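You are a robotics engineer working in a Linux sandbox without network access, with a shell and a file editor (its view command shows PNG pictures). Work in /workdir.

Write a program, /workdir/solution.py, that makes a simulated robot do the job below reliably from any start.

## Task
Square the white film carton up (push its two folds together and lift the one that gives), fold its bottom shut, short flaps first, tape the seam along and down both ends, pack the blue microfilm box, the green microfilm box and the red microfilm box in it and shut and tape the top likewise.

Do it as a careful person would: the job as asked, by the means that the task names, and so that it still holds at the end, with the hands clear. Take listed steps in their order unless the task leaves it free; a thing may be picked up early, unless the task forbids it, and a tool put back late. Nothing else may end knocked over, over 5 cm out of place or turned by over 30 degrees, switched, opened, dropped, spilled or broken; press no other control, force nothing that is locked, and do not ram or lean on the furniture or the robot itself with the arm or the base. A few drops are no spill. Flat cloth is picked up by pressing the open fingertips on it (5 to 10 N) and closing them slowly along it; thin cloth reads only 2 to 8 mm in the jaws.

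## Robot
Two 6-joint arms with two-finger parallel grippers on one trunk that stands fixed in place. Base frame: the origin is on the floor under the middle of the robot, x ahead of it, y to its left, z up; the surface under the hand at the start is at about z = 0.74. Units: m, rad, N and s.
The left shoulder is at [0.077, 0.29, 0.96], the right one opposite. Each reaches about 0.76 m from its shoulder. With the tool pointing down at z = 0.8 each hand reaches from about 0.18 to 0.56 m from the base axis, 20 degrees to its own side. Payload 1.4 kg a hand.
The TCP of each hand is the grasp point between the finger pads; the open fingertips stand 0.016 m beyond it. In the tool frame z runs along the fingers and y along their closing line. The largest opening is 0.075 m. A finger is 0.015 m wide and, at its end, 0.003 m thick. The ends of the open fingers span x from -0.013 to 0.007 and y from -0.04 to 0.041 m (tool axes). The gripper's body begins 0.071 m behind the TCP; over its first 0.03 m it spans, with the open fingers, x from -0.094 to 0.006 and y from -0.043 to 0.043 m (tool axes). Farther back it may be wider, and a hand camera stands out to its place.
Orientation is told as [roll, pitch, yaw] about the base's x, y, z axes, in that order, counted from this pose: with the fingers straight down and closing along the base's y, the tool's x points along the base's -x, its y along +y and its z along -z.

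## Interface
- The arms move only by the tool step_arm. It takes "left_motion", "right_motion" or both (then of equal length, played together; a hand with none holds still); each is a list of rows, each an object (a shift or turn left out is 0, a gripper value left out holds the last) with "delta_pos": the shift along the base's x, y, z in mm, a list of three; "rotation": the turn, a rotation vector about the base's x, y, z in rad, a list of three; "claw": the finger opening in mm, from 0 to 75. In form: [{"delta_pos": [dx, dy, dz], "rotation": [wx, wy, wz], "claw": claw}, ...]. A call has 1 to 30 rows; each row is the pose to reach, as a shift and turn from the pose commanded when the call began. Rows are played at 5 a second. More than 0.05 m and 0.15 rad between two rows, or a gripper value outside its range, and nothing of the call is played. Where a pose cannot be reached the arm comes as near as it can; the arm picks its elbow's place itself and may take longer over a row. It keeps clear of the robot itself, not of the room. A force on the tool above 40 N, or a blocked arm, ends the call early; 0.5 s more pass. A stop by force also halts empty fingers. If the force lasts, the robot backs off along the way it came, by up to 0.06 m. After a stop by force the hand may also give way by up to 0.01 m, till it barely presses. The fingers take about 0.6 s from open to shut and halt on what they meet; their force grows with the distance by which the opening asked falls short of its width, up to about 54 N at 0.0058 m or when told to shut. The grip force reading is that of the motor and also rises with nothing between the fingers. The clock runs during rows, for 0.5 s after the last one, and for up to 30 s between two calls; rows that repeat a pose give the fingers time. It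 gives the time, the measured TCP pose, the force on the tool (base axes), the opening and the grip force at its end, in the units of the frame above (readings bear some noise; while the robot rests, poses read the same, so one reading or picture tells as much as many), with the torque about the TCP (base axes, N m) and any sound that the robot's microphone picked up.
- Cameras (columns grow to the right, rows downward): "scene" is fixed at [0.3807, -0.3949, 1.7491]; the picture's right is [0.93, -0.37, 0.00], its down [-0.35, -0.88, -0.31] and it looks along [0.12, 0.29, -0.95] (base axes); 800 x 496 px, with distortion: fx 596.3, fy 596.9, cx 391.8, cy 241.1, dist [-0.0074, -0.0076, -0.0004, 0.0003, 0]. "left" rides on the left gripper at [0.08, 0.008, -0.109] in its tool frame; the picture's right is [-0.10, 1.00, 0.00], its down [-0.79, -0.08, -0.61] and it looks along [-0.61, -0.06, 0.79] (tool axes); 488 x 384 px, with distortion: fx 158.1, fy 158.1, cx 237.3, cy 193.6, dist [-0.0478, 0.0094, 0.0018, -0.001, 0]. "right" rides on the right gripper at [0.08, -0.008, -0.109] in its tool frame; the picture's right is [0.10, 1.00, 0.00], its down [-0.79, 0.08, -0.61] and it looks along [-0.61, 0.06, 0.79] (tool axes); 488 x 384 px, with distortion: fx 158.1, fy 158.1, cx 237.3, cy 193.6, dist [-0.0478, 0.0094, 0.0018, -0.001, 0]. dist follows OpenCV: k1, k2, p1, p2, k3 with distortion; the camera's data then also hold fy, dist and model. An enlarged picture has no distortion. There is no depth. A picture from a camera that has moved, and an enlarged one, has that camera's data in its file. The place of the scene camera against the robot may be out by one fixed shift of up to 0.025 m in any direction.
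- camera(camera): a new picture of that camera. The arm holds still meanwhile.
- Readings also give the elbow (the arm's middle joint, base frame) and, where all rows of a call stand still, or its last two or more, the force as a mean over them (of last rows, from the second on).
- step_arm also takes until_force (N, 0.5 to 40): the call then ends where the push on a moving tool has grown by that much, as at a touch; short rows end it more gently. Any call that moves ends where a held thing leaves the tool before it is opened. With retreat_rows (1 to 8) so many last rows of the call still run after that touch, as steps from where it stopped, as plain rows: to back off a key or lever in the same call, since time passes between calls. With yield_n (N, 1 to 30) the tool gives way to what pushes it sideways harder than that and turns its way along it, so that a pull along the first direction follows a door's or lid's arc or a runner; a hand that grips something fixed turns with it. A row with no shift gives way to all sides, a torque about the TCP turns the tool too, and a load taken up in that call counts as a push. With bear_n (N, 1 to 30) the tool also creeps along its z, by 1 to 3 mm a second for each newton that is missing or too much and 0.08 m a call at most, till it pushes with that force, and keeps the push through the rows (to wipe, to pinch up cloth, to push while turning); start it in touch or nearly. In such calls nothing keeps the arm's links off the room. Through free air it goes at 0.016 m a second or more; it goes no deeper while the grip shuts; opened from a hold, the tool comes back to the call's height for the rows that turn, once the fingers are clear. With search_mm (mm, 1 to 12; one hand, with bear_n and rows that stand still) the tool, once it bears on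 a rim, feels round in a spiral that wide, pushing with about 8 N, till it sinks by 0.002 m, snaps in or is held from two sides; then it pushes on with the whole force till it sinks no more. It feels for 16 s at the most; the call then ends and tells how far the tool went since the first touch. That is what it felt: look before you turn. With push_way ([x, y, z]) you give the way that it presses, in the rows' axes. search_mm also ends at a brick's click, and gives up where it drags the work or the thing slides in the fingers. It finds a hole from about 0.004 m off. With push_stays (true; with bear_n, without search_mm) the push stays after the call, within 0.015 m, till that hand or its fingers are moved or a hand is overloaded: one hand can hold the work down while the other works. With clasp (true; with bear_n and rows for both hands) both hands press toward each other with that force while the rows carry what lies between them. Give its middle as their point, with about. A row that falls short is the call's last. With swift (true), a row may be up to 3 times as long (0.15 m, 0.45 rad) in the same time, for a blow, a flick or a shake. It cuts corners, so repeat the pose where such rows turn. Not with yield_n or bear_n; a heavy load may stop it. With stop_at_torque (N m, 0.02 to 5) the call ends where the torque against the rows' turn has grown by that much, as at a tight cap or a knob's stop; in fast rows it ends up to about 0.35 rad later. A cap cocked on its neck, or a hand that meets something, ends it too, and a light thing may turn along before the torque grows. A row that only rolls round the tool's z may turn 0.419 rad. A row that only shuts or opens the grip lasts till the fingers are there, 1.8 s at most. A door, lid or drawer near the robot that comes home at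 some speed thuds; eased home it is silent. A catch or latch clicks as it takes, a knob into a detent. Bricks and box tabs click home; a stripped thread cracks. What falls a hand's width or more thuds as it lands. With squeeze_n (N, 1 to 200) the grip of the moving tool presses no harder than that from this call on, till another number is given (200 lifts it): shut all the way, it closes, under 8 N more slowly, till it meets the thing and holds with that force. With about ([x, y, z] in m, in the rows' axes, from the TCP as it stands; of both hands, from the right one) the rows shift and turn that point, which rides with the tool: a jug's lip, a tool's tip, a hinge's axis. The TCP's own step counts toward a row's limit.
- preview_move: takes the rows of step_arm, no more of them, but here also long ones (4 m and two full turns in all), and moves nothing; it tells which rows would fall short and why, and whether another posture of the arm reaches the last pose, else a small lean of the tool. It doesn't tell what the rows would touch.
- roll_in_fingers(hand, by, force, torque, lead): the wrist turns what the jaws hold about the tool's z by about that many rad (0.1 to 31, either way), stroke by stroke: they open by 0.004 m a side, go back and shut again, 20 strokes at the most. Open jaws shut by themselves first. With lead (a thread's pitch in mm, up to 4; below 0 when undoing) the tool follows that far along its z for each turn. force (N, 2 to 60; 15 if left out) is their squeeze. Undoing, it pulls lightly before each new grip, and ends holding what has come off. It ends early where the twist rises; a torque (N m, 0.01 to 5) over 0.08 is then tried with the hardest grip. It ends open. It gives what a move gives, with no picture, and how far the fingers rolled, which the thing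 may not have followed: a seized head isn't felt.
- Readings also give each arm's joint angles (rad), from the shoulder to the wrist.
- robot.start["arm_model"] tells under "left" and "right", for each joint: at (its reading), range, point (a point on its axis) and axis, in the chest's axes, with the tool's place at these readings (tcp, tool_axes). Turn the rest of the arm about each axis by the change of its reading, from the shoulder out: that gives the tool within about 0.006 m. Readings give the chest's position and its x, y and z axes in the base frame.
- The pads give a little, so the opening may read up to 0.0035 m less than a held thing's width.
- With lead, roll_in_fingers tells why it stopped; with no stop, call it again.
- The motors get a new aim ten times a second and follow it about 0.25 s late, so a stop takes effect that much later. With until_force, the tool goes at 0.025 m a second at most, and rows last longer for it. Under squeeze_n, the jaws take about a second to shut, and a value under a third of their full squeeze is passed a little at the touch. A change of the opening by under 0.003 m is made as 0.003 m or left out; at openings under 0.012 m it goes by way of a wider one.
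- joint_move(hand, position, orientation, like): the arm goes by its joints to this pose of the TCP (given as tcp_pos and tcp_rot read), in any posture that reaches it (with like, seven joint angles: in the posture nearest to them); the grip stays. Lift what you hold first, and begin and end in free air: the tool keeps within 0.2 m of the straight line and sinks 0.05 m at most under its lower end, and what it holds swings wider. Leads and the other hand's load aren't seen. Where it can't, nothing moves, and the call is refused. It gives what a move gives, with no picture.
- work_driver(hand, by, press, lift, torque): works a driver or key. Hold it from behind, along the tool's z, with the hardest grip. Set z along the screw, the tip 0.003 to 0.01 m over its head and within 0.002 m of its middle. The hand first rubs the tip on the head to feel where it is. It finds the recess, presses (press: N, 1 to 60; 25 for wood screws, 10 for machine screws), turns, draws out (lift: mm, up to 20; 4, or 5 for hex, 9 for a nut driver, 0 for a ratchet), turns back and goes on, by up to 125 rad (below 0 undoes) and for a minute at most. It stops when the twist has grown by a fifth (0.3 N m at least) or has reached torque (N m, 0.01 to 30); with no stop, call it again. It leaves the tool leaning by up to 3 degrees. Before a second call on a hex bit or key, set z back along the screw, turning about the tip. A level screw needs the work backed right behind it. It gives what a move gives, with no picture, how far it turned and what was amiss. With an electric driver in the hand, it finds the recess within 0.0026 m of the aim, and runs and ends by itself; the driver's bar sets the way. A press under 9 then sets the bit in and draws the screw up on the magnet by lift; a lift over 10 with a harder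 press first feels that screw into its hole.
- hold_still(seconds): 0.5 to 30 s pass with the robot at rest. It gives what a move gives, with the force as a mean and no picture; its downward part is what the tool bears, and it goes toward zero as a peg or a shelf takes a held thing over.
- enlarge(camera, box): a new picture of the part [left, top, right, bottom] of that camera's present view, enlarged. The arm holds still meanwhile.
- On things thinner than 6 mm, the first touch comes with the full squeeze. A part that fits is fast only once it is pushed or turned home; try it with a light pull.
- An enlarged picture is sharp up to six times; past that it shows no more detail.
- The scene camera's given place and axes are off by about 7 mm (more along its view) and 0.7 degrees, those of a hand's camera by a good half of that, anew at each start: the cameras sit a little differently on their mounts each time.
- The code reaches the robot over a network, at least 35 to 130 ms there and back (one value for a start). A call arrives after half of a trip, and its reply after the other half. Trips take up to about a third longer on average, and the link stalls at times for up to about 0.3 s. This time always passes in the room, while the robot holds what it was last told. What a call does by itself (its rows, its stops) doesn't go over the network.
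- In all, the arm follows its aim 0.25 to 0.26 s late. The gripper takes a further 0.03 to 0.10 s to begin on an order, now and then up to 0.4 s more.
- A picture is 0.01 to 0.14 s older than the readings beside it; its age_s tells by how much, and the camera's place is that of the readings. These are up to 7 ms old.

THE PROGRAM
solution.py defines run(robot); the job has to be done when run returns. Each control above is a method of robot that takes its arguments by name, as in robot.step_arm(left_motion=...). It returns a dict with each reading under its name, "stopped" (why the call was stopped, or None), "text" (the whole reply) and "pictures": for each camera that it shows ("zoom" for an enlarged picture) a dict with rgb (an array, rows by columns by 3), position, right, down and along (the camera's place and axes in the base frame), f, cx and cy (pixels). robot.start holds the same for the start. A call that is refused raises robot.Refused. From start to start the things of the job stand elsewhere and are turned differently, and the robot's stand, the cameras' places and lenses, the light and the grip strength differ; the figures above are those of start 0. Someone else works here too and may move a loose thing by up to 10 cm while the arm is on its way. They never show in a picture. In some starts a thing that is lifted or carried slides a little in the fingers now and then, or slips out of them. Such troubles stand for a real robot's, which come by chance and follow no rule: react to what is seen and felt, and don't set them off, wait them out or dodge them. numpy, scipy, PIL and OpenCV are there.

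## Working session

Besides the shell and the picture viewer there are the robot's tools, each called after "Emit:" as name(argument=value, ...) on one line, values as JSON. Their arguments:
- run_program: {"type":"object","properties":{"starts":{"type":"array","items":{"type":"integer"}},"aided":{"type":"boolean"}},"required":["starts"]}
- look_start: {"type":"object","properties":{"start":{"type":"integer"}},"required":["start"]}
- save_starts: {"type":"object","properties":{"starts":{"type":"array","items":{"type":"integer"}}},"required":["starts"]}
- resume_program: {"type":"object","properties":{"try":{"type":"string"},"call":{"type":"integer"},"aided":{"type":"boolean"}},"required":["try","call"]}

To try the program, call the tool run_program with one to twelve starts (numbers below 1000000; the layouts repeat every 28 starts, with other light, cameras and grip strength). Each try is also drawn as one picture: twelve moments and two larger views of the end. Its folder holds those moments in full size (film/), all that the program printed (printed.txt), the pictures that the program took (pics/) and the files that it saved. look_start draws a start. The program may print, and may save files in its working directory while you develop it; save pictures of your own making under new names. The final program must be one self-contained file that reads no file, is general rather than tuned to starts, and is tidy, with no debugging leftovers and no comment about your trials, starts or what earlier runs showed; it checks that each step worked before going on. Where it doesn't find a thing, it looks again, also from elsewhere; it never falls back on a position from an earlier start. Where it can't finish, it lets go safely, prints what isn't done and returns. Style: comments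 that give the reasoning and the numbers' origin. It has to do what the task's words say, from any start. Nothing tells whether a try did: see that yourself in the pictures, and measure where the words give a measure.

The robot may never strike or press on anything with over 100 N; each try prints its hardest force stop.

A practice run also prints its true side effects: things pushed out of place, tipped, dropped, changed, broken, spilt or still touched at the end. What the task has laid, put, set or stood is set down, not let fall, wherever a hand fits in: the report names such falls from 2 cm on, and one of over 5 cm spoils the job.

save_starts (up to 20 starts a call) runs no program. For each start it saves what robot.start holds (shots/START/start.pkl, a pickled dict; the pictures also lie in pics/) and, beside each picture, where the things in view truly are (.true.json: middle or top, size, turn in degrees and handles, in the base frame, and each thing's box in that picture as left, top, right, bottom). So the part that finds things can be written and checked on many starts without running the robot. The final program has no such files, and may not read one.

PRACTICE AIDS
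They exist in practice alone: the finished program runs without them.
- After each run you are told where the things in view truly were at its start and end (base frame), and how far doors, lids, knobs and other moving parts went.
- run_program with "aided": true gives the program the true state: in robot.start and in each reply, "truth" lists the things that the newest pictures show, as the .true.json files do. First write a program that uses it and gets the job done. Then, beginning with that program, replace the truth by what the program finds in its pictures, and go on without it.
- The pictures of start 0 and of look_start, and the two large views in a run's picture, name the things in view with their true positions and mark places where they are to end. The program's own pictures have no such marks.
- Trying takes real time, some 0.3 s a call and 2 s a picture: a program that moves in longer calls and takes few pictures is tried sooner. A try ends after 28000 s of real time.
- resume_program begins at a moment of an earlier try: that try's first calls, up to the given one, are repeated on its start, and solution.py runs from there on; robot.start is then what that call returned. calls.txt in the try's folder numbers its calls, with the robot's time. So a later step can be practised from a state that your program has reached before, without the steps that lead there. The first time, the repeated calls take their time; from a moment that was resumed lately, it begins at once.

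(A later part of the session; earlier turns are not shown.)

```bash
cd /workdir && sed -n 300,580p p/60_job.py
```

```text
    def crease(self, most):
        """Fold both short flaps in at once, so that the pushes cancel. Held down for a while, they spring
        back only halfway. Between slippery fingertips the open tube would fold up flat again, so the pads
        do the first part; from there on the flaps themselves keep it square."""
        def tips(shape, *angles):
            return [[self.carton.top() @ shape(SIDE[h], angle) for angle in angles] for h in HANDS]

        if self.carton.upper[1] < 20:
            for hand, (T,) in zip(HANDS, tips(fork, -16)):
                self.travel(hand, backed(T, 0.06), FORK, margin=0.015)
            self.check_carton()
            self.go(*tips(fork, -16, *range(-5, 56, 5)), step=0.012)
            self.wait(8)
            self.view()  #D
            self.go(*tips(fork, *range(50, 14, -5)))
            self.go(*[backed(self.aim[h], 0.055) for h in HANDS], step=0.02)
            self.carton.upper = (0, 25, 0, 25)
            self.look()
        for hand, (T,) in zip(HANDS, tips(creaser, 0)):
            self.travel(hand, T, 0.0, margin=0.015)
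        self.check_carton()
        self.go(*tips(creaser, *np.linspace(10, most, 12)))
        self.wait(12)
        self.go(*tips(creaser, *np.linspace(most, 45, 7)))
        self.go(*[raised(T, 0.05) for T, in tips(creaser, 40)])
        self.carton.upper = (0, 52, 0, 52)

    def close(self):
        """Shut the upper flaps, the short ones first. The left hand stays on them till they are taped."""
        if self.carton.upper == OPEN:
            self.carry_carton(self.standing_place())
        if self.carton.upper[1] < 50:
            self.crease(108 if self.carton.lower == OPEN else 100)        # with boxes inside they go no deeper
        self.look()
        top = self.carton.top()
        if not self.carton.taped:
            self.fold_far_flap(top)
            if self.carton.upper[0] < 20:
                self.crease_near_flap(top)
        self.hold_lid(top)

    def check_down(self, hand, top):
        """The fingertips are as low as the lid only if the flap under them is shut."""
        tip = app(inv(top) @ self.at(hand), TIP)
        log("    down", hand, tip)  #D
        if not -0.008 < tip[2] < CARD + 0.008:
            raise Failed("a long flap is not shut")

    def fold_far_flap(self, top):
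        """The left hand folds it over the short flaps, and the right one takes over and keeps it down."""
        near, _, far, _ = self.carton.upper
        self.travel("left", top @ backed(long_grip(1, far), 0.06), 0.042, margin=0.018)
        if far < 35:                           # from there on, the far flap itself keeps the short ones down
            self.travel("right", top @ presser(0.08), 0.0, margin=0.015)
            self.check_carton()
            self.move("right", top @ presser(-0.004), step=0.01, rest=1)
        self.move("left", top @ long_grip(1, far), step=0.01)
        self.grip_flaps("left")
        if far < 35:
            self.move("left", [top @ long_grip(1, angle) for angle in range(5, 46, 5)])
            self.move("right", top @ presser(0.09), step=0.02)
        self.move("left", [top @ long_grip(1, angle) for angle in range(50, 76, 5)])
        self.carton.upper = (near, 90, 73, 90)
        # Any steeper, the flap's spring would drive the carton out from under the fingertips.
        self.travel("right", top @ anchor(73, 0.025), 0.0, margin=0.012)
        self.move("right", self.pushing("right", top @ anchor(73), -6 * EZ), step=0.008, rest=1)
        self.jaws("left", 0.012)
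        self.go(raised(top @ backed(long_grip(1, 73), 0.06), 0.004), self.pushing("right", top @ anchor(78), -8 * EZ),
                step=0.01)
        self.move("right", self.pushing("right", top @ anchor(90), -14 * EZ), step=0.006, rest=2)
        self.carton.upper = (near, 90, 90, 90)
        self.check_down("right", top)

    def crease_near_flap(self, top):
        """A fingertip can't fold a fresh long flap: it would shove the carton round instead."""
        self.travel("left", top @ backed(long_grip(-1, 0), 0.06), 0.042, margin=0.012)
        self.move("left", top @ long_grip(-1, 0), step=0.01)
        self.grip_flaps("left")
        self.move("left", [top @ long_grip(-1, angle) for angle in range(5, 76, 5)])
        self.wait(6)
        self.move("left", [top @ long_grip(-1, angle) for angle in range(70, 44, -5)])
        self.jaws("left", 0.016)
        self.move("left", top @ backed(long_grip(-1, 45), 0.06), step=0.012)
        self.carton.upper = (SPRUNG, 90, 90, 90)

    def hold_lid(self, top):
        """One left fingertip folds the near flap down, which takes 5 N; the other lands on the far one."""
        if self.carton.taped:
            self.travel("left", top @ holder(90, 0.03), STRADDLE, margin=0.012)
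            way = [(90, 0), (90, 12)]
        else:
            self.travel("left", raised(top @ holder(25), 0.03), STRADDLE, margin=0.012)
            way = [(25, 0), (36, 2), *((angle, 4.5) for angle in range(45, 91, 5)), (90, 12)]
        self.move("left", [self.pushing("left", top @ holder(angle), -force * top[:3, :3] @ on_flap(-EX, 0, angle, 0)[2])
                           for angle, force in way], step=0.008, rest=2)
        self.check_down("left", top)
        self.bear("left", -15 * EZ)
        self.carton.upper = SHUT
        if not self.carton.taped:
            self.let_up("right")
            self.bear("left", -15 * EZ)
        self.find_carton()
        self.check_down("left", self.carton.top())

    def tape(self):
        """Lead the gun's roller up the right end wall, along the seam and down the left end wall."""
        self.park_gun()
        if "left" not in self.pressing:
            self.close()
        self.take("gun", lambda T: TAPING_GRIP)
        park, top = self.held["right"][2], self.carton.top()
        gun = Taper(self, top)
        wall, lid = LONG + CARD + ROLLER_R, CARD + ROLLER_R
        above = (-0.07, lid, 15)
        self.travel("right", gun.tool(above, [0, 0, 0.035]), margin=0.02, step=0.03)
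        self.check_carton()
        gun.feel(above, EZ)
        gun.lead(gun.aim(above, EZ, 0.025))
        points = [(-wall, z, -20) for z in np.arange(-0.05, 0.012, 0.006)]
        self.travel("right", gun.tool(points[0], -0.04 * EY), margin=0.02, step=0.03)
        gun.feel(points[0], -EY)
        end = gun.lay(points, -EY, TAIL)
        # The flaps' cut edges would catch the roller, so it is lifted round the corners.
        points = [(y, lid, 15) for y in np.arange(-0.106, -0.05, 0.006)]
        gun.lead(gun.aim(end, -EY, 0.004), gun.aim((-wall - 0.004, lid + 0.01, -10)), gun.aim(points[0], EZ, 0.012),
                 gun.aim(points[0]))
        end = gun.lay(points, EZ, TAIL + 2)
        # The tape now holds the flaps, and the left hand gets out of the way.
        self.carton.taped = True
        self.let_up("left")
        self.withdraw("left", 0.0)
        ys = [*np.arange(end[0] + 0.01, 0.07, 0.01), *np.arange(0.075, 0.14, 0.005)]
        end = gun.lay([(y, lid, np.interp(y, [-0.03, 0.07], [15, 80])) for y in ys], EZ, TAIL + SEAM)
        gun.offset[1] += end[0] - (LONG - 0.01)
        points = [(wall, z, 95) for z in np.arange(-0.006, -0.076, -0.008)]
        gun.lead(gun.aim((LONG - 0.01, lid + 0.012, 85)), gun.aim((wall + 0.016, lid + 0.008, 90)), gun.aim(points[0], EY, 0.016))
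        # The carton would slide away from the roller on its end wall, so the left hand comes back on the lid.
        self.travel("left", top @ steadier(0.025), margin=0.015)
        self.move("left", [top @ steadier(), self.pushing("left", top @ steadier(), -10 * EZ)], step=0.006, rest=1)
        self.check_down("left", top)
        self.bear("left", -14 * EZ)
        gun.feel(points[0], EY, start=0.01)
        z = gun.lay(points, EY, 2 * TAIL + SEAM)[1] - 0.004
        # Tipped back, the gun brings its blade to the tape, which parts as the gun is drawn away.
        gun.lead(gun.aim((wall, z, 95), EY, 0, ROLLER_FORCE), gun.aim((wall + 0.004, z, 68), EY, 0, 4))
        gun.lead(gun.aim((wall + 0.03, z, 72)), gun.aim((wall + 0.035, z + 0.01, 85)))
        self.let_up("left")
        self.withdraw("left")
        self.set_down("right", park)
        view = self.look()
        seam = view.px(app(self.carton.top(), [(0, y, CARD) for y in np.linspace(-0.11, 0.11, 23)])).astype(int)
        covered = grown(view.colour["orange"], 3)[seam[:, 1], seam[:, 0]].mean()
        log("    covered", covered)  #D
        if covered < 0.85:
            raise Failed("the tape does not cover the seam")

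    def pack(self):
        """Stand the boxes side by side across the carton. High up the arm only reaches with a leaning
        hand, and only the carton's left end; so each box goes in there and straightens on the way down."""
        for colour, y in zip(COLOURS, SLOTS):
            if colour in self.packed:
                continue
            self.carry_carton(self.packing_place())

            def choose(T):
                room = self.room([colour])
                return max(PACKING_GRIPS, key=lambda grip: self.fits(colour, T, grip, room, 0.004))

            def over(y, height):
                T = self.carton.place @ flat_pose(-0.016, y, np.pi * (grip[0, 0] > 0), 2 * CARD + BOX[2]) @ grip
                lean = np.interp(height, [0.02, 0.22], [0, rad(28)])
                return pose(T[:3, 3] + EZ * height, rot(self.carton.place[:3, 1], -lean) @ T[:3, :3])

            self.take(colour, choose)
            grip = self.held["left"][1]
            self.travel("left", over(SLOTS[-1], 0.225), margin=0.016, step=0.03)
            self.check_carton()
            self.check_grip("left")
            way = [over(SLOTS[-1], height) for height in np.linspace(0.205, 0.025, 10)] + [over(y, 0.02)]
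            self.move("left", [self.pushing("left", T) for T in way], step=0.012)
            self.move("left", self.pushing("left", over(y, -0.002)), step=0.006, rest=2)
            log("    in", app(inv(over(y, 0)), self.at("left")[:3, 3]), self.reply["left_ft_force"])  #D
            self.check_grip("left")
            if apart(self.at("left"), over(y, 0))[0] > 0.015:
                raise Failed("the %s box does not go down into the carton" % colour)
            self.release("left")
            self.jaws("left", 0.052)
            self.packed.append(colour)
            self.move("left", [over(y, 0.045), over(SLOTS[-1], 0.06), over(SLOTS[-1], 0.15)], step=0.02)
        self.look()

    def return_gun(self):
        for _ in range(3):
            if "gun" in self.loose and np.less(apart(self.loose["gun"], self.gun_home), (0.02, rad(12))).all():
                for hand in HANDS:
                    self.withdraw(hand)
                return
            self.shift("gun", GUN_GRIPS, [self.gun_home])
        raise Failed("the tape gun is not back in its place")

    def steps(self):
        return [("finding the things", self.survey),
                ("moving the tape gun aside", self.park_gun),
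                ("moving the boxes aside", self.park_boxes),
                ("squaring the carton", self.square),
                ("standing it bottom up", lambda: self.stand_up(self.standing_place())),
                ("folding the bottom shut", self.close),
                ("taping the bottom", self.tape),
                ("laying the carton on its side", self.lay_down),
                ("standing it upright", lambda: self.stand_up(self.packing_place())),
                ("packing the boxes", self.pack),
                ("folding the top shut", self.close),
                ("taping the top", self.tape),
                ("putting the tape gun back", self.return_gun)]

    def free_hand(self, hand):
        """Take a hand off whatever it touches, and set down what it still holds."""
        if hand in self.held and self.width(hand) < KINDS[self.held[hand][0]].width - 0.008:
            self.release(hand)
        if hand in self.pressing:
            self.let_up(hand)
        elif self.gap(hand, "") < 0.015:
            self.move(hand, self.pushing(hand, self.at(hand)), step=0.01)
            if hand not in self.held:
                self.jaws(hand, min(self.width(hand) + 0.02, JAWS_OPEN))
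            self.back_off(hand)

    def let_go(self, keep_lid=False):
        """After a mishap: free both hands and bring them out of the way. The left one may stay on the lid."""
        hands = [h for h in HANDS[::-1] if not (keep_lid and h in self.pressing and not self.carton.taped)]
        for hand in hands:
            with suppress(Failed, self.robot.Refused):
                self.free_hand(hand)
        if "left" in hands and self.carton is not None and self.carton.upper[2] > SPRUNG and not self.carton.taped:
            self.carton.upper = (min(self.carton.upper[0], SPRUNG), 87, SPRUNG, 87)
        for hand in hands:
            with suppress(Failed, self.robot.Refused):
                if hand in self.held:
                    self.set_down(hand, self.held[hand][2])
                self.withdraw(hand)

    def attempt(self, name, step):
        """Do a step; after a mishap let go, look again and go on from what is there, up to four times."""
        for count in range(4):
            try:
                if count:
                    self.let_go(keep_lid=count == 1)
                    if self.calibrated:
                        self.look()
                if self.gun_home is not None and "left" not in self.pressing:
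                    self.park_boxes()
                step()
                return True
            except (Failed, self.robot.Refused) as trouble:
                print("Trouble with %s: %s." % (name, trouble))
                log("    TROUBLE", name, trouble)  #D
                self.view()  #D
        return False


def run(robot):
    job = Job(robot)
    steps = job.steps()
    for k, (name, step) in enumerate(steps):
        if not job.attempt(name, step):
            job.let_go()
            if job.gun_home is not None and step != job.return_gun:
                with suppress(Failed, robot.Refused):
                    job.return_gun()
                    steps.pop()
            print("Not done: %s." % "; ".join(name for name, _ in steps[k:]))
            return
    print("The carton is packed, shut and taped.")
```

```bash
cd /workdir && cat p/40_eyes.py
```

```text
# ---------------------------------------------------------------- finding things

LABEL = block(pose(EZ * BOX[2]), (0.042, 0.0135, 0))
GUN_PARTS = [drum(ROLL, ROLL_R, 0.024), block(*HANDLE)]
LEAFLET = {"sheet": (pose([-0.02, 0, 0.1325], rot(EY, rad(30))), (0.002, 0.21, 0.153)),
           "foot": (pose([0, 0, 0.001]), (0.0965, 0.21, 0.001))}
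WORK_AREA = np.array([(x, y, TABLE + 0.03) for x in np.linspace(0.25, 0.65, 5) for y in np.linspace(-0.5, 0.35, 8)])
HAND_EYE, HAND_SIGHT = (0.08, 0, -0.109), (-0.61, 0, 0.79)     # a hand's camera in the tool frame
LEAFLET_PARTS = [block(*plate) for plate in LEAFLET.values()]


def carton_parts(carton):
    return [block(*plate) for plate in carton.plates().values()]


def turned(x, y, z, count, period):
    return [flat_pose(x, y, period * k / count, z) for k in range(count)]


def spot_box(view, colour, level=TABLE):
    """The pose of the upright box of this colour, or None. It has a white label on its top and on each
    large face. Glare can take the colour out of the top, so the labels count most."""
    def labels(T):
        facing = np.sign(np.dot(view.T[:3, 3] - T[:3, 3], T[:3, 1]))
        return [app(T, LABEL), block(T @ pose([0, facing * BOX[1], 0.008]), (0.041, 0, 0.026))]

    own, white = view.colour[colour], view.colour["white"]
    _, numbers, stats, _ = cv2.connectedComponentsWithStats(white.astype(np.uint8), connectivity=4)
    best, found = 0.25, None
    for patch in patches(grown(grown(own, 4), -4), 40)[:3]:
        spots = [view.on_level(patch.mean(0), level + height)[:2] for height in (BOX[2], 2 * BOX[2])]
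        if not (0.1 < spots[0][0] < 0.9 and -0.3 < spots[0][1] < 0.8):      # farther right lies the red gun
            continue
        # A label is white amid the colour, or a small patch of white beside it; carton and floor are large.
        guesses = [T for spot in spots for T in turned(*spot, level + BOX[2], 6, np.pi)]
        hull, size = view.fill(patch), view.area(block(guesses[0], BOX))
        label = white & (hull | (stats[numbers, cv2.CC_STAT_AREA] < size) & grown(hull, int(size ** 0.5 / 2)))
        body = (1.5 * own - 0.5 * view.colour["table"] - 0.3 * white).astype(np.float32)
        T = fit_pose(view, [(body, placed([block(np.eye(4), BOX)])),
                            (np.where(label, 1.5, -1.0).astype(np.float32) - body, labels)], guesses, 4)
        top, whole = view.cover([app(T, LABEL)]), view.cover([block(T, BOX)])
        if top.sum() > 50 and grown(whole, 3)[patch[:, 1], patch[:, 0]].mean() > 0.7:
            quality = white[top].mean() - white[grown(top, 3) & ~grown(top, 1)].mean()
            quality *= min(1.0, own[whole].mean() / 0.15)
            if quality > best:
                best, found = quality, T
    return found


def spot_gun(view):
    """The pose of the tape gun lying on its side, by its orange roll and red handle, or None."""
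    votes = view.votes(["orange", "red"])
    best, found = 0.3, None
    for patch in patches(grown((votes > 0) & view.colour["orange"], 2), 300)[:3]:
        hub = view.on_level(cv2.convexHull(patch)[:, 0], TABLE + 0.04).mean(0)
        guesses = [T @ pose(-ROLL) for T in turned(*hub[:2], TABLE + GUN_HALF[2], 16, 2 * np.pi)]
        T = fit_pose(view, [(votes, placed(GUN_PARTS[:1])), (2 * votes, placed(GUN_PARTS[1:]))], guesses, 4)
        quality = min(view.total(votes, [part]) / view.area(part) for part in (app(T, p) for p in GUN_PARTS))
        if quality > best:
            best, found = quality, T
    return found


def spot(view, name, near=None):
    """The pose of a loose thing, or None. A box is the same turned round, so it is told as near to `near`."""
    if name == "gun":
        return spot_gun(view)
    T = spot_box(view, name)
    if T is not None and near is not None and np.dot(T[:3, 0], near[:3, 0]) < 0:
        return T @ flat_pose(0, 0, np.pi)
    return T


def sight_gaps(eye, points, balls):
    """By how much the line of sight from each point to the eye passes the nearest ball."""
    way = (eye - points) / np.linalg.norm(eye - points, axis=1, keepdims=True)
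    d = balls[None, :, :3] - points[:, None]
    along = np.maximum((d * way[:, None]).sum(2, keepdims=True), 0)
    return (np.linalg.norm(d - along * way[:, None], axis=2) - balls[:, 3]).min(1)


class Eyes(Hands):
    """Where the things are, and the looking that keeps this up to date."""

    def __init__(self, robot):
        super().__init__(robot)
        self.eye = np.array(robot.start["pictures"]["scene"]["position"])
        # From each camera's given pose to its true one; for a hand's camera in the tool frame.
        self.fix = {camera: np.eye(4) for camera in ("scene", *HANDS)}
        self.front = self.left_edge = 0.38     # till measured: what the table covers in any case
        self.calibrated = False
        self.carton = self.leaflet = None
        self.loose = {}                    # poses of the gun and of the boxes, by colour, while on the table

    def things(self):
        """Everything known to be on the table, as boxes."""
        things = {"%s %d" % (name, i): (T @ at, half) for name, T in self.loose.items()
                  for i, (at, half) in enumerate(KINDS[name].blocks)}
        if self.leaflet is not None:
            things.update({"leaflet " + name: (self.leaflet @ T, half) for name, (T, half) in LEAFLET.items()})
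        if self.carton is not None:
            things.update({"carton " + name: plate for name, plate in self.carton.plates().items()})
        return things

    def obstacles(self):
        fixed = {"table": (pose([0.7, 0, TABLE - 0.05]), (0.54, 1, 0.05)),
                 "stand": (pose([0, 0, TABLE - 0.05]), (0.2, 0.7, 0.05)),
                 "shoulders": (pose([0, 0, 0.8]), (0.145, 0.7, 0.045)),      # as far as the robot keeps clear of them
                 "trunk": (pose([-0.1, 0, 1.0]), (0.1, 0.1, 0.8))}
        if not self.calibrated:            # nothing is well located yet: keep above the boxes' height and near
            fixed["unknown"] = (pose([0.7, 0, TABLE]), (0.54, 1, 2 * BOX[2] + 0.005))
            fixed["beyond"] = (pose([0.85, 0, TABLE]), (0.25, 1, 0.3))
        return {**fixed, **self.things()}

    def arm_balls(self):
        return np.vstack([self.arm[h].balls(self.joints(h), self.shape(h)) for h in HANDS])

    def view(self, camera="scene"):
        picture = self.robot.camera(camera=camera)["pictures"][camera]
        fix = self.fix[camera] if camera == "scene" else self.at(camera) @ self.fix[camera] @ inv(self.read(camera))
        return View(picture, fix, self.bare)

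    def bare(self, view):
        on_table = (view.x > self.front + 0.02) & (view.x < 0.85) & (view.y < self.left_edge - 0.02) & (view.y > -0.7)
        return on_table & ~view.cover([block(*box) for box in self.things().values()])

    def carton_votes(self, view):
        """Votes for card, leaving out the arms and the other things. The arms' white covers are wider than
        the balls that stand for them, so white near an arm doesn't count."""
        others = view.cover([block(*box) for name, box in self.things().items() if not name.startswith("carton")])
        arms = self.arm_balls()
        return view.votes(["white", "orange"], grown(others, 3) | view.cover_balls(arms, 0.008), grown(others, 12)
                          | view.cover_balls(arms[arms[:, 3] >= 0.04], 0.04) | view.cover_balls(arms, 0.018))

    def step_aside(self, points=WORK_AREA):
        """Swing each free arm to where it hides the fewest of the points from the scene camera."""
        for hand in [h for h in HANDS if h not in self.pressing]:
            def hiding(q):
                return (sight_gaps(self.eye, points, self.arm[hand].balls(q, self.shape(hand))) < 0.025).mean()

            places = [pose(self.arm[hand].point[0] * [1, 1, 0], rot(EZ, SIDE[hand] * rad(heading)))
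                      @ pose([0.22, 0, 1.02], DOWN) for heading in (45, 70, 100)]
            shares = [hiding(self.arm[hand].ik(T)) for T in places]
            if hiding(self.joints(hand)) > min(shares) + 0.05:
                self.travel(hand, places[int(np.argmin(shares))])

    def postures(self, hand, empty, count=8):
        """Postures as unlike each other as can be, in which the scene camera sees the fingertips against
        a plain background, and the hand's camera looks down on as much of the carton's outline as it can."""
        plain = cv2.blur((empty.colour["table"] | empty.colour["white"] & empty.open).astype(np.float32), (41, 41))
        outline = app(self.carton.place @ pose(-WIDE * EY), [p * SHEET for p in np.mgrid[-1:2, -1:2, :1].T[0].reshape(-1, 3)])
        arm, room, body, dice, found = self.arm[hand], self.room(), gripper_balls(0.0), np.random.default_rng(0), []
        for _ in range(4000):
            tip = dice.uniform([0.3, -0.15, 0.88], [0.56, 0.35, 1.0]) * [1, SIDE[hand], 1]
            heading, lean, roll = rad(dice.uniform([-120, 15, -180], [120, 85, 180]))
            T = tip_pose(tip, rot(EZ, heading) @ rot(EY, -lean) @ DOWN @ rot(EZ, roll))
            u, v = np.clip(empty.px(tip), 0, np.array(empty.shape[::-1]) - 1).astype(int)
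            if plain[v, u] < 0.95 or abs(np.dot(unit(tip - self.eye), T[:3, 2])) > 0.77 or arm.slack(T) < 0.1:
                continue
            balls = arm.balls(arm.ik(T), body)
            hiding = arm.balls(arm.ik(T), body[body[:, 2] < -0.04])
            if room.gaps(balls).min() > 0.025 and sight_gaps(self.eye, tip[None], hiding)[0] > 0.025:
                rays = outline - app(T, HAND_EYE)
                rays /= np.linalg.norm(rays, axis=1, keepdims=True)
                seen = (rays @ T[:3, :3] @ HAND_SIGHT > 0.64) & (rays[:, 2] < -0.45)
                found.append((seen.sum(), arm.ik(T)))
        found = [q for _, q in sorted(found, key=lambda item: -item[0])[:max(3 * count, len(found) // 3)]]
        chosen = found[:1]
        while 0 < len(chosen) < min(count, len(found)):
            chosen.append(max(found, key=lambda q: np.linalg.norm((q - chosen) * [2, 1.5, 1.5, 1, 1, 0.7], axis=1).min()))
        return [arm.fk(q) for q in sorted(chosen, key=lambda q: q[5])]

    def calibrate(self):
        """The joints' zeros are out by up to some degrees, which puts the fingertips as much as 15 mm from
        where they are read, and the scene camera is out by up to 30 mm. So these are measured first."""
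        self.step_aside()
        self.read_table(self.view())
        empty = self.find_carton()
        sightings = Sightings(self.model, empty, self.carton.place)
        for hand in HANDS:
            self.withdraw(OTHER[hand])
            for T in self.postures(hand, empty):
                with suppress(Failed):         # a posture that can't be reached or shows nothing is left out
                    self.travel(hand, T, 0.0)
                    self.wait(0.5)
                    posture = hand, self.joints(hand), self.read(hand)
                    pixel = find_tips(self.view(), empty, self.read(hand))
                    if pixel is not None:
                        sightings.tips.append((posture, pixel))
                    sightings.add_outline(self.view(hand), posture)
        self.step_aside()
        self.check_carton()
        if len(sightings.tips) < 5:
            raise Failed("the scene camera does not show the fingertips")
        solution = sightings.solve()
        dev_calibration(self, sightings, solution)  #D
        if np.median(np.linalg.norm(sightings.misfits(solution)[1], axis=1)) > 3:
            raise Failed("the cameras do not agree on where the fingertips are")
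        self.fix["scene"], _, zeros, mounts = sightings.unpack(solution)
        for hand in HANDS:
            self.fix[hand] = mounts[hand]
            self.set_zeros(hand, zeros[hand])
        self.calibrated = True

    def read_table(self, view):
        """The table's edges, the flat carton and the leaflet: the near and the far one of two pale patches."""
        self.carton = self.leaflet = None
        outline = view.on_level(view.outline, TABLE)
        self.front, self.left_edge = min(outline[:, 0].min(), 0.38), max(outline[:, 1].max(), 0.38)
        votes = self.carton_votes(view)
        pale = [view.on_level(patch, TABLE)[:, :2] for patch in patches(grown(grown(votes > 0, 2), -7), 2500)]
        pale.sort(key=lambda patch: patch[:, 0].mean())
        if not pale:
            raise Failed("the carton is not in view")
        if len(pale) > 1:
            far = np.vstack(pale[1:])
            guesses = [flat_pose(far[:, 0].min() + 0.1, np.median(far[:, 1]) + dy, 0, TABLE) for dy in (-0.08, 0, 0.08)]
            near = view.cover([np.c_[pale[0], np.full(len(pale[0]), TABLE)]])
            self.leaflet = fit_pose(view, [(votes * ~grown(near, 10), placed(LEAFLET_PARTS))], guesses)
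        # Flat, the carton reaches from its lower long wall to the right, so its middle lies WIDE to that side.
        middle, (width, height), angle = cv2.minAreaRect(pale[0].astype(np.float32))
        yaw = wrap(rad(angle + 90 * (width > height)), np.pi)
        self.carton = Carton(flat_pose(*middle, yaw, TABLE) @ pose(EY * WIDE), square=FLAT)

    def fit_carton(self, view, shapes, wide=False):
        """Of these cartons, the one that fits the picture best when shifted and turned on the table."""
        votes = self.carton_votes(view)
        fitted = []
        for carton in shapes:
            parts = carton_parts(replace(carton, place=np.eye(4)))
            guesses = [carton.place @ flat_pose(0, 0, turn) for turn in ((0, -0.3, 0.3) if wide else (0,))]
            fitted.append(replace(carton, place=fit_pose(view, [(votes, placed(parts))], guesses)))
        best = max(fitted, key=lambda carton: view.total(votes, carton_parts(carton)))
        return best, view.match(votes, carton_parts(best))

    def find_carton(self, *shapes):
        """Take a clear look at the carton, which has its known shape or one of those given."""
        shapes = shapes or [self.carton]
        for points in (np.vstack(carton_parts(shapes[0])), WORK_AREA):
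            self.step_aside(points)
            view = self.view()
            carton, (borne_out, gainsaid) = self.fit_carton(view, shapes, True)
            log("    carton", xy_yaw(carton.place), carton.square, carton.standing, round(borne_out, 2), round(gainsaid, 2))  #D
            if borne_out > 0.3 and gainsaid < 0.25:
                self.carton = carton
                return view
        raise Failed("the carton is not seen as it should be")

    def check_carton(self):
        """With the hands about to touch it, make sure that nobody has moved the carton meanwhile."""
        view = self.view()
        votes, fitted = self.carton_votes(view), self.fit_carton(view, [self.carton])[0]
        gain = view.total(votes, carton_parts(fitted)) - view.total(votes, carton_parts(self.carton))
        shift, turn = apart(fitted.place, self.carton.place)
        log("    check", round(shift, 3), round(turn, 3), round(gain))  #D
        if (shift > 0.012 or turn > rad(4)) and gain > 600:      # pixels: 0.17 m of outline, 10 mm out
            raise Failed("the carton has moved")

    def find(self, name):
        """Look for a loose thing: a box with the scene camera first, then from above with a hand's. The
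        gun lies where the scene picture ends."""
        hand = KINDS[name].hand
        self.loose.pop(name, None)
        for place in KINDS[name].lookouts:
            if place is None:
                self.step_aside()
            else:
                R = rot(EZ, SIDE[hand] * rad(20)) @ rot(EY, -rad(15)) @ axes(-EZ, -SIDE[hand] * EY)
                self.travel(hand, pose(place, R), JAWS_OPEN)
            T = spot(self.view(hand if place else "scene"), name)
            if T is not None:
                self.loose[name] = T
                return
        raise Failed("the %s is not to be seen" % KINDS[name].title)

    def check_boxes(self, view):
        """Follow boxes that have been moved: those where the table now shows in their place."""
        for colour in COLOURS:
            if colour in self.loose:
                inside = grown(view.cover([block(self.loose[colour], BOX)]), -3)
                if (view.colour["table"] & inside).sum() > 0.3 * inside.sum():
                    self.find(colour)
```

```bash
cd /workdir && cat p/35_view.py p/37_fit.py; cat d/run.py d/spy.py; cat sm.sh lg.sh
```

```text
# ---------------------------------------------------------------- pictures

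CORNERS = np.array([(x, y, z) for x in (-1, 1) for y in (-1, 1) for z in (-1, 1)], float)


def block(T, half):
    return app(T, CORNERS * half)


def drum(middle, radius, half):
    return np.array([middle + radius * rot(EZ, a)[:, 0] + z * EZ
                     for a in np.arange(20) * np.pi / 10 for z in (-half, half)])


def placed(parts):
    return lambda T: [app(T, part) for part in parts]


def grown(mask, pixels):
    """A mask made larger by so many pixels, or smaller if below zero."""
    disc = cv2.getStructuringElement(cv2.MORPH_ELLIPSE, (2 * abs(pixels) + 1,) * 2)
    return (cv2.dilate if pixels > 0 else cv2.erode)(mask.astype(np.uint8), disc) > 0


def patches(mask, least):
    """The pixels of each connected patch of at least that many, the largest first."""
    _, labels, stats, _ = cv2.connectedComponentsWithStats(mask.astype(np.uint8))
    area = stats[1:, cv2.CC_STAT_AREA]
    return [np.argwhere(labels == i + 1)[:, ::-1] for i in np.argsort(-area) if area[i] >= least]


class View:
    """A picture freed of its distortion and sorted into colours.

    Colours are told by two log ratios, blue to red and green to both, which shade does not change. They
    are counted from the table's, which takes out the camera's cast. On that scale card and labels lie at
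    (-0.45, 0), the boxes at (0.6, 0), (-0.2, 0.5) and (-1.6, -0.5), and tape at (-1.65, 0.1); the limits
    below lie about halfway between."""

    def __init__(self, picture, fix, bare):
        """bare(view) gives pixels that should mostly show the bare table."""
        self.K = np.array([[picture["f"], 0, picture["cx"]], [0, picture.get("fy", picture["f"]), picture["cy"]],
                           [0, 0, 1]])
        self.T = fix @ pose(picture["position"], axes(picture["along"], picture["right"]))
        rgb = cv2.undistort(picture["rgb"], self.K, np.array(picture.get("dist", np.zeros(5)), float))
        rgb = cv2.GaussianBlur(rgb.astype(np.float32), (0, 0), 0.7)
        self.light = rgb.max(2)
        self.edges = cv2.Canny(rgb[..., 0].astype(np.uint8), 30, 60, L2gradient=True) > 0
        self.shape = self.light.shape
        self.x, self.y, _ = self.on_level(np.dstack(np.indices(self.shape)[::-1]), TABLE).transpose(2, 0, 1)
        red, green, blue = np.log(rgb + 6).transpose(2, 0, 1)
        values = np.dstack([blue - red, green - (red + blue) / 2, self.light])
        sample = values[bare(self) & (self.light > 50)]
        if len(sample) < 300:
            raise Failed("the table is not in view")
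        sample = sample[np.abs(sample[:, 0] - np.percentile(sample[:, 0], 75)) < 0.2]      # the bluer part
        u, v, light = (values - np.median(sample, 0) * [1, 1, 0]).transpose(2, 0, 1)
        light /= np.median(sample[:, 2])
        lit, plain = light > 0.22, np.abs(v) < 0.14
        self.blueness = u
        self.colour = {"table": lit & plain & (u > -0.23) & (u < 0.3),
                       "white": (light > 0.42) & plain & (u < -0.23) & (u > -0.9),
                       "blue": lit & plain & (u > 0.36),
                       "green": lit & (v > 0.24) & (u > -0.8),
                       "red": lit & (v < -0.22) & (u < -0.7),
                       "orange": lit & (v > -0.2) & (u < -1.0)}
        # The floor is as pale as card and the furniture as brown as tape, so only the table's outline counts.
        near = (self.x > 0.1) & (self.x < 1.2) & (np.abs(self.y) < 1.1)
        found = patches(grown(self.colour["table"] & near, -2), 100)
        if not found:
            raise Failed("the table is not in view")
        self.outline = cv2.convexHull(np.vstack([p for p in found if len(p) > len(found[0]) / 30]))[:, 0]
        self.open = self.fill(self.outline)

    def fill(self, pixels):
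        return cv2.fillConvexPoly(np.zeros(self.shape, np.uint8), cv2.convexHull(pixels), 1) > 0

    def px(self, points):
        c = (np.asarray(points, float) - self.T[:3, 3]) @ self.T[:3, :3]
        return c[..., :2] / np.maximum(c[..., 2:], 0.01) * self.K[[0, 1], [0, 1]] + self.K[:2, 2]

    def on_level(self, pixels, z):
        """Where the rays through these pixels come down to the height z."""
        flat = (np.asarray(pixels, float) - self.K[:2, 2]) / self.K[[0, 1], [0, 1]]
        rays = flat @ self.T[:3, :2].T + self.T[:3, 2]
        return self.T[:3, 3] + rays * (z - self.T[2, 3]) / np.minimum(rays[..., 2:], -1e-3)

    def cover(self, parts):
        """The pixels that these convex parts fill."""
        mask = np.zeros(self.shape, np.uint8)
        for part in parts:
            corners = np.rint(16 * np.clip(self.px(part), -2000, 2000)).astype(np.int32)
            cv2.fillConvexPoly(mask, cv2.convexHull(corners), 1, shift=4)
        return mask.view(bool)

    def cover_balls(self, balls, extra):
        mask = np.zeros(self.shape, np.uint8)
        depth = (balls[:, :3] - self.T[:3, 3]) @ self.T[:3, 2]
        for (u, v), radius, d in zip(self.px(balls[:, :3]), balls[:, 3], depth):
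            if d > 0.05:
                cv2.circle(mask, (int(u), int(v)), int((radius + extra) * self.K[0, 0] / d), 1, -1)
        return mask.view(bool)

    def votes(self, wanted, hidden=False, doubtful=False):
        """+1 where a pixel speaks for a thing of the wanted colours, -1 where the table shows, else 0."""
        plus = np.any([self.colour[name] for name in wanted], axis=0) & self.open & np.logical_not(doubtful)
        return (plus.astype(np.float32) - self.colour["table"]) * np.logical_not(hidden)

    def total(self, votes, parts):
        corners = [np.clip(self.px(part), -2000, 2000) for part in parts]
        every = np.vstack(corners)
        low = np.maximum(every.min(0), 0).astype(int)
        high = np.maximum(every.max(0) + 2, 0).astype(int)
        votes = votes[low[1]:high[1], low[0]:high[0]]
        if not votes.size:
            return 0.0
        mask = np.zeros(votes.shape, np.uint8)
        for c in corners:
            cv2.fillConvexPoly(mask, cv2.convexHull(np.rint(16 * (c - low)).astype(np.int32)), 1, shift=4)
        return cv2.mean(votes, mask)[0] * cv2.countNonZero(mask)

    def area(self, part):
        return cv2.contourArea(cv2.convexHull(self.px(part).astype(np.float32))) + 1

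    def match(self, votes, parts):
        """Shares of the parts' outline where the picture bears it out, and where it speaks against it."""
        inside = self.cover(parts)
        width = max(2, int(math.sqrt(inside.sum()) / 30))
        rim, ring = grown(inside, -width) & ~grown(inside, -2 * width), grown(inside, 2 * width) & ~grown(inside, width)
        if rim.sum() < 20 or ring.sum() < 20:
            return 0.0, 1.0
        return (min((votes[rim] > 0).mean(), (votes[ring] < 0).mean()),
                (votes[rim] < 0).mean() + (votes[ring] > 0).mean())


def climb(score, start, steps, rounds=5):
    """The best score near start and where it is, in steps that are halved from round to round. Each step
    from start costs a few pixels' worth, so that what the picture can't tell stays as it was."""
    start, steps = np.array(start, float), np.array(steps, float)
    best, value = start, score(start)
    moves = [s * e for e in np.diag(steps) for s in (-1, 1)]
    moves += [a + b for a in moves[:2] for b in moves[2:4]]
    for halving in range(rounds):
        better = True
        while better:
            better = False
            for move in moves:
                trial = best + move / 2 ** halving
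                result = score(trial) - 3 * np.linalg.norm((trial - start) / steps)
                if result > value:
                    best, value, better = trial, result, True
    return value, best


def xy_yaw(T):
    return np.array([T[0, 3], T[1, 3], yaw_of(T)])


def fit_pose(view, terms, guesses, rounds=5):
    """The pose on a level, starting from each of the guesses, at which the parts of all terms (pairs of
    votes and a function giving the parts for a pose) gather the most votes."""
    z = guesses[0][2, 3]

    def score(p):
        T = flat_pose(*p, z)
        return sum(view.total(votes, parts(T)) for votes, parts in terms)

    rough = max((climb(score, xy_yaw(T), (0.016, 0.016, 0.16), 2) for T in guesses), key=lambda r: r[0])[1]
    return flat_pose(*climb(score, rough, (0.008, 0.008, 0.08), rounds)[1], z)


def find_tips(view, empty, T):
    """The pixel at which the shut fingertips of a tool, read to be at T, truly show; None if unsure.
    Fingers are what is no longer blue over the table, or far darker than any shadow over card."""
    wedge = app(T, [(x, s * half, z) for z, slant, half in ((0.016, -0.0035, 0.002), (0, -0.019, 0.004))
                    for x in (slant, 0.007) for s in (-1, 1)])
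    tip = view.px(app(T, TIP))
    along = unit(tip - view.px(T[:3, 3]))
    mm = view.K[0, 0] / np.linalg.norm(app(T, TIP) - view.T[:3, 3]) / 1000

    def end(pixels):
        reach = pixels @ along
        middle = pixels[reach > reach.max() - 5 * mm].mean(0)
        return middle + along * (reach.max() - middle @ along)

    blue, card = grown(empty.colour["table"], -1), empty.colour["white"] & empty.open
    fingers = blue & (view.blueness < empty.blueness - 0.12) | card & (view.light < 0.62 * empty.light)
    # The camera may be out by 25 + 7 mm, and by 0.7 degrees at a metre.
    near = cv2.circle(np.zeros(view.shape, np.uint8), tip.astype(int), int(75 * mm), 1, -1) > 0
    found = patches(grown(grown(fingers & near, 1), -1), 150 * mm * mm)
    if not found:
        return None
    point = end(found[0])
    ahead = cv2.circle(np.zeros(view.shape, np.uint8), point.astype(int), int(8 * mm), 1, -1) > 0
    if (near & (blue | card))[ahead].mean() < 0.9:
        return None
    return tip + point - end(np.argwhere(view.cover([wedge]))[:, ::-1]) + 0.5 * along


# ---------------------------------------------------------------- calibration

# How far each unknown may be out: the scene camera's place and axes, the flat carton's place, and for
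# each arm the zeros of its joints and its camera's place and axes. These are the maker's figures.
SPREADS = np.r_[[0.015] * 3, [rad(0.5)] * 3, 0.1, 0.1, 0.3,
                np.tile(np.r_[rad([1.5, 1, 1, 2.5, 2.5, 3]), [0.003] * 3, [rad(0.3)] * 3], 2)]
SHEET = np.array([WALL + FLAP, LONG + WIDE + 0.002, 0.011])        # the flat carton: half sizes and thickness


def nudge(p):
    return pose(p[:3], cv2.Rodrigues(p[3:])[0])


class Sightings:
    """Pictures of the flat carton's outline from all three cameras, and of the fingertips from the scene
    camera, in many postures. Together they tell the errors of the cameras and of the joints' readings."""

    def __init__(self, arms, scene, place):
        self.arms, self.scene, self.sheet = arms, scene, place @ pose([0, -WIDE, SHEET[2]])
        self.outlines, self.tips = [], []
        self.add_outline(scene, None)

    def add_outline(self, view, posture):
        """posture is None for the scene camera, else the hand, its joint angles and its tool's pose."""
        card = grown(grown(view.colour["white"], -3), 4)
        pixels = np.argwhere(view.edges & card & ~grown(card, -4) & grown(view.colour["table"], 7))[:, ::-1]
        rays = np.c_[(pixels - view.K[:2, 2]) / view.K[[0, 1], [0, 1]], np.ones(len(pixels))]
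        rays = rays[np.abs(self.off_outline(view.T, rays, self.sheet)) < (0.25 if posture else 0.01)]
        self.outlines.append((posture, view.T, view.K[0, 0], rays[::len(rays) // 250 + 1]))

    @staticmethod
    def off_outline(eye, rays, sheet):
        """By what angle each ray passes outside the carton's outline; large for rays that come in flat."""
        eye = inv(sheet) @ eye
        rays = rays @ eye[:3, :3].T
        way = rays * eye[2, 3] / np.maximum(-rays[:, 2:], 0.01)
        points, length = eye[:2, 3] + way[:, :2], np.linalg.norm(way, axis=1)
        beyond = np.abs(points) - SHEET[:2]
        beyond[:, 0] += CARD * (points[:, 1] > LONG - WIDE)        # the short flaps end a little sooner
        across = np.where(beyond[:, 0] > beyond[:, 1], way[:, 0], way[:, 1])
        return np.where(length < 2.5 * eye[2, 3], beyond.max(1) * eye[2, 3] / np.hypot(across, eye[2, 3]) / length, 1.0)

    def unpack(self, x):
        """The scene camera's correction, the carton's top, and each arm's zeros and camera correction."""
        p = x * SPREADS
        return (self.scene.T @ nudge(p[:6]) @ inv(self.scene.T), self.sheet @ flat_pose(*p[6:9]),
                dict(zip(HANDS, (p[9:15], p[21:27]))), dict(zip(HANDS, (nudge(p[15:21]), nudge(p[27:33])))))

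    def misfits(self, x):
        """In pixels: one array for each picture of the outline, and one for the fingertips."""
        fix, sheet, zeros, mounts = self.unpack(x)

        def tool(hand, q, T):
            return self.arms[hand].fk(q + zeros[hand]) @ inv(self.arms[hand].fk(q)) @ T

        outlines = [f * self.off_outline(tool(*at) @ mounts[at[0]] @ inv(at[2]) @ eye if at else fix @ eye, rays, sheet)
                    for at, eye, f, rays in self.outlines]
        return outlines, np.array([self.scene.px(app(inv(fix) @ tool(*at), TIP)) - pixel for at, pixel in self.tips])

    def solve(self):
        """The fingertips alone give the start; then stray edges are shut out in rounds. An outline has much
        the same error all along a side, so its pixels count little each."""
        x = np.zeros(len(SPREADS))
        for gate in (0.01, 20, 10, 5, 2.5):
            used = [np.abs(misfit) < gate for misfit in self.misfits(x)[0]]
            used[0][:] = True

            def weighed(x):
                outlines, tips = self.misfits(x)
                rims = np.concatenate([misfit[use] for misfit, use in zip(outlines, used)])
                soft = max(gate / 3, 0.8)
                return np.r_[0.3 * soft * np.arcsinh(rims / soft), 1.5 * np.arcsinh(tips.ravel() / 1.5), x]

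            x = least_squares(weighed, x, max_nfev=8).x
        return x
def truth_line(robot):
    T = robot.truth; o = ''
    if 'carton' in T:
        t = T['carton']; o += 'C %s yaw %s tilt %s' % (t['centre'], t['yaw'], t['tilt'])
        o += ''.join(' %s=%.0f' % (n.split()[1][:2] + n.split()[2][0], t['now']) for n, t in sorted(T.items()) if 'now' in t and abs(t['now']) > 2.5 and n not in ('carton back wall', 'carton right wall'))
    for n, t in T.items():
        if 'box' in n or 'gun' in n: o += ' | %s %s %.0f%s' % (n[0] if 'box' in n else 'G', t['centre'], t['yaw'], ' TILT %s' % t['tilt'] if t['tilt'] else '')
    return o
def run(robot):
    first = 0
    resumed = robot.start['time_s'] > 1
    if resumed:
        rec = pickle.loads(zlib.decompress(base64.b64decode(RESUME[min(RESUME, key=lambda t: abs(t - robot.start['time_s']))]))); first = rec['step']
        robot.start = {**rec['start'], **robot.start, 'pictures': rec['start']['pictures']}
    robot = Spy(robot); job = Job(robot); robot.job = job
    start = {k: v for k, v in robot.start.items() if k not in ('pictures', 'text', 'truth')}
    start['pictures'] = {'scene': {'position': robot.start['pictures']['scene']['position']}}
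    if resumed: restore(job, rec['snapshot'])
    first = OPT.get('first', first)
    exec(OPT.get('pre', ''))
    f = open('steps.pkl', 'wb')
    for k, (name, step) in enumerate(job.steps()):
        if k < first or k > OPT.get('until', 99): continue
        pickle.dump(dict(step=k, name=name, t=robot.t, snapshot=job.snapshot(), start=start), f); f.flush()
        robot.tag = name; log('== %d %s t=%.0f cpu=%.0f' % (k, name, robot.t, _time.process_time()))
        try:
            ok = job.attempt(name, step) if OPT.get('retry') else (step(), True)[1]
        except Exception:
            log(traceback.format_exc()); ok = False; builtins.print('FAIL', k, name, traceback.format_exc().splitlines()[-1])
        log('   ', truth_line(robot))
        if not ok:
            for c in ('scene', 'left', 'right'): robot.camera(camera=c)
            break
    else:
        k = OPT.get('until', 98) + 1
        pickle.dump(dict(step=k, name='next', t=robot.t, snapshot=job.snapshot(), start=start), f); f.flush()
        builtins.print('ok t=%.0f' % robot.t)


# ================================================================ development harness (not part of the final file)
import builtins, pickle, base64, zlib, traceback, time as _time
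np.set_printoptions(precision=3, suppress=True, linewidth=220)
_log = open('log.txt', 'w')
def log(*a): builtins.print(*a, file=_log, flush=True)
class Spy:
    def __init__(s, robot):
        s.r = robot; s.Refused = robot.Refused; s.start = robot.start; s.truth = {}; s.tag = ''; s.f = open('calls.pkl', 'wb'); s.job = None; s.t = robot.start['time_s']
        s.note('start', {}, robot.start)
        pickle.dump({**{k: v for k, v in robot.start.items() if k not in ('pictures', 'text', 'truth')}, 'pictures': {'scene': {'position': robot.start['pictures']['scene']['position']}}}, open('start.pk', 'wb'))
    def note(s, name, kw, r):
        s.t = r.get('time_s', s.t)
        for t in r.get('truth', []): s.truth[t['name'].replace('white film ', '')] = t
        q = {k: v for k, v in r.items() if k not in ('pictures', 'text')}
        q['pictures'] = {c: {k: v for k, v in p.items() if k != 'rgb'} for c, p in r.get('pictures', {}).items()}
        b = s.job.snapshot() if s.job is not None and name in ('camera', 'enlarge') else None
        pickle.dump(dict(name=name, kw={k: v for k, v in kw.items() if 'motion' not in k}, t=s.t, reply=q, tag=s.tag, belief=b), s.f); s.f.flush()
        for l in r.get('text', '').split('\n'):
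            if 'reach' in l or 'short' in l: log('      %.1f' % s.t, l[:400])
            if 'heard' in l: log('      %.1f' % s.t, l[:100])
        if r.get('stopped'): log('      %.1f STOP' % s.t, r['stopped'][:150])
    def dev_gun(s, G, top):
        t = s.truth.get('red tape gun')
        if t: log('    gun true-believed', app(inv(top), t['centre']) - app(inv(top), G[:3, 3]), t)
    def __getattr__(s, name):
        def f(**kw):
            r = getattr(s.r, name)(**kw); s.note(name, kw, r); return r
        return f
def snapshot(job):
    def plain(v): return ('Carton', vars(v).copy()) if isinstance(v, Carton) else v
    return pickle.dumps({k: plain(v) for k, v in vars(job).items() if k not in ('robot', 'arm', 'model', 'reply') and not k.startswith('_')} | {'zeros': {h: job.model[h].at - job.arm[h].at for h in HANDS}})
def restore(job, blob):
    for k, v in pickle.loads(blob).items(): setattr(job, k, Carton(**v[1]) if isinstance(v, tuple) and len(v) == 2 and isinstance(v[0], str) and v[0] == 'Carton' else v)
    for h in HANDS: job.arm[h].at = job.model[h].at - job.zeros[h]
    del job.zeros
Hands.snapshot = snapshot
def dev_roller(g):
    r = g.hands.robot
    if not OPT.get('true'): return ''
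    r.camera(camera='scene'); T = r.truth; t = T['red tape gun']; I = T['carton inside']
    C = flat_pose(*I['top'][:2], wrap(rad(I['yaw'] + 90), np.pi), g.top[2, 3])
    G = g.hands.at('right') @ inv(TAPING_GRIP)
    x = unit(app(inv(G), t['centre']) - app(inv(G), t['handles'][0])); h = unit([0.0905, 0.017, 0])
    R = cv2.Rodrigues(np.cross(h, x))[0]
    return 'TRUE %s carton %s %.0f' % ((1e3 * app(inv(C), t['centre'] + G[:3, :3] @ R @ ROLLER)).round(), (1e3 * (inv(g.top) @ C)[:2, 3]).round(), np.degrees(yaw_of(inv(g.top) @ C)))
def dev_calibration(job, S, x):
    fix, sheet, z, m = S.unpack(x); o, t = S.misfits(x); eye = S.scene.T[:3, 3]
    log('    eye', (1e3 * (app(fix, eye) - eye)).round(), np.degrees(rotvec(fix[:3, :3])).round(1), 'rim', round(np.median(np.abs(np.concatenate(o))), 2), sum((np.abs(a) < 1.5).sum() for a in o))
    for h in HANDS: log('    ', h, np.degrees(z[h]).round(1), (1e3 * m[h][:3, 3]).round(), 'tips', [round(float(np.hypot(*a)), 1) for (at, _), a in zip(S.tips, t) if at[0] == h])
# summary of runs: sm.sh from-number
for d in /workdir/runs/*; do n=$(basename $d | cut -d_ -f1); if [ $n -ge $1 ] && [ $n -le ${2:-999} ]; then echo "##### $(basename $d) $(grep '^==' $d/log.txt | tail -1)"; grep -B0 'TROUBLE\|STOP\|Failed\|Error\|thud\|of reach' $d/log.txt | grep -v '^    raise' | cut -c1-200 | head -${N:-12}; fi; done
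# usage: lg.sh [run-prefix] [from-pattern]
if [ -z "$1" ]; then p=$(ls -d /workdir/runs/* | tail -1 | cut -d_ -f1); else p=/workdir/runs/$1; fi
for d in $p*; do echo "##### $(basename $d)"; if [ -n "$2" ]; then sed -n "/$2/,\$p" $d/log.txt; else cat $d/log.txt; fi | grep -v '^  File\|^    [a-z]*\.[a-z_]*(\|\^\^\|~~\|Traceback\|^    raise\|^    ok = \|^$' | cut -c1-260; done
```

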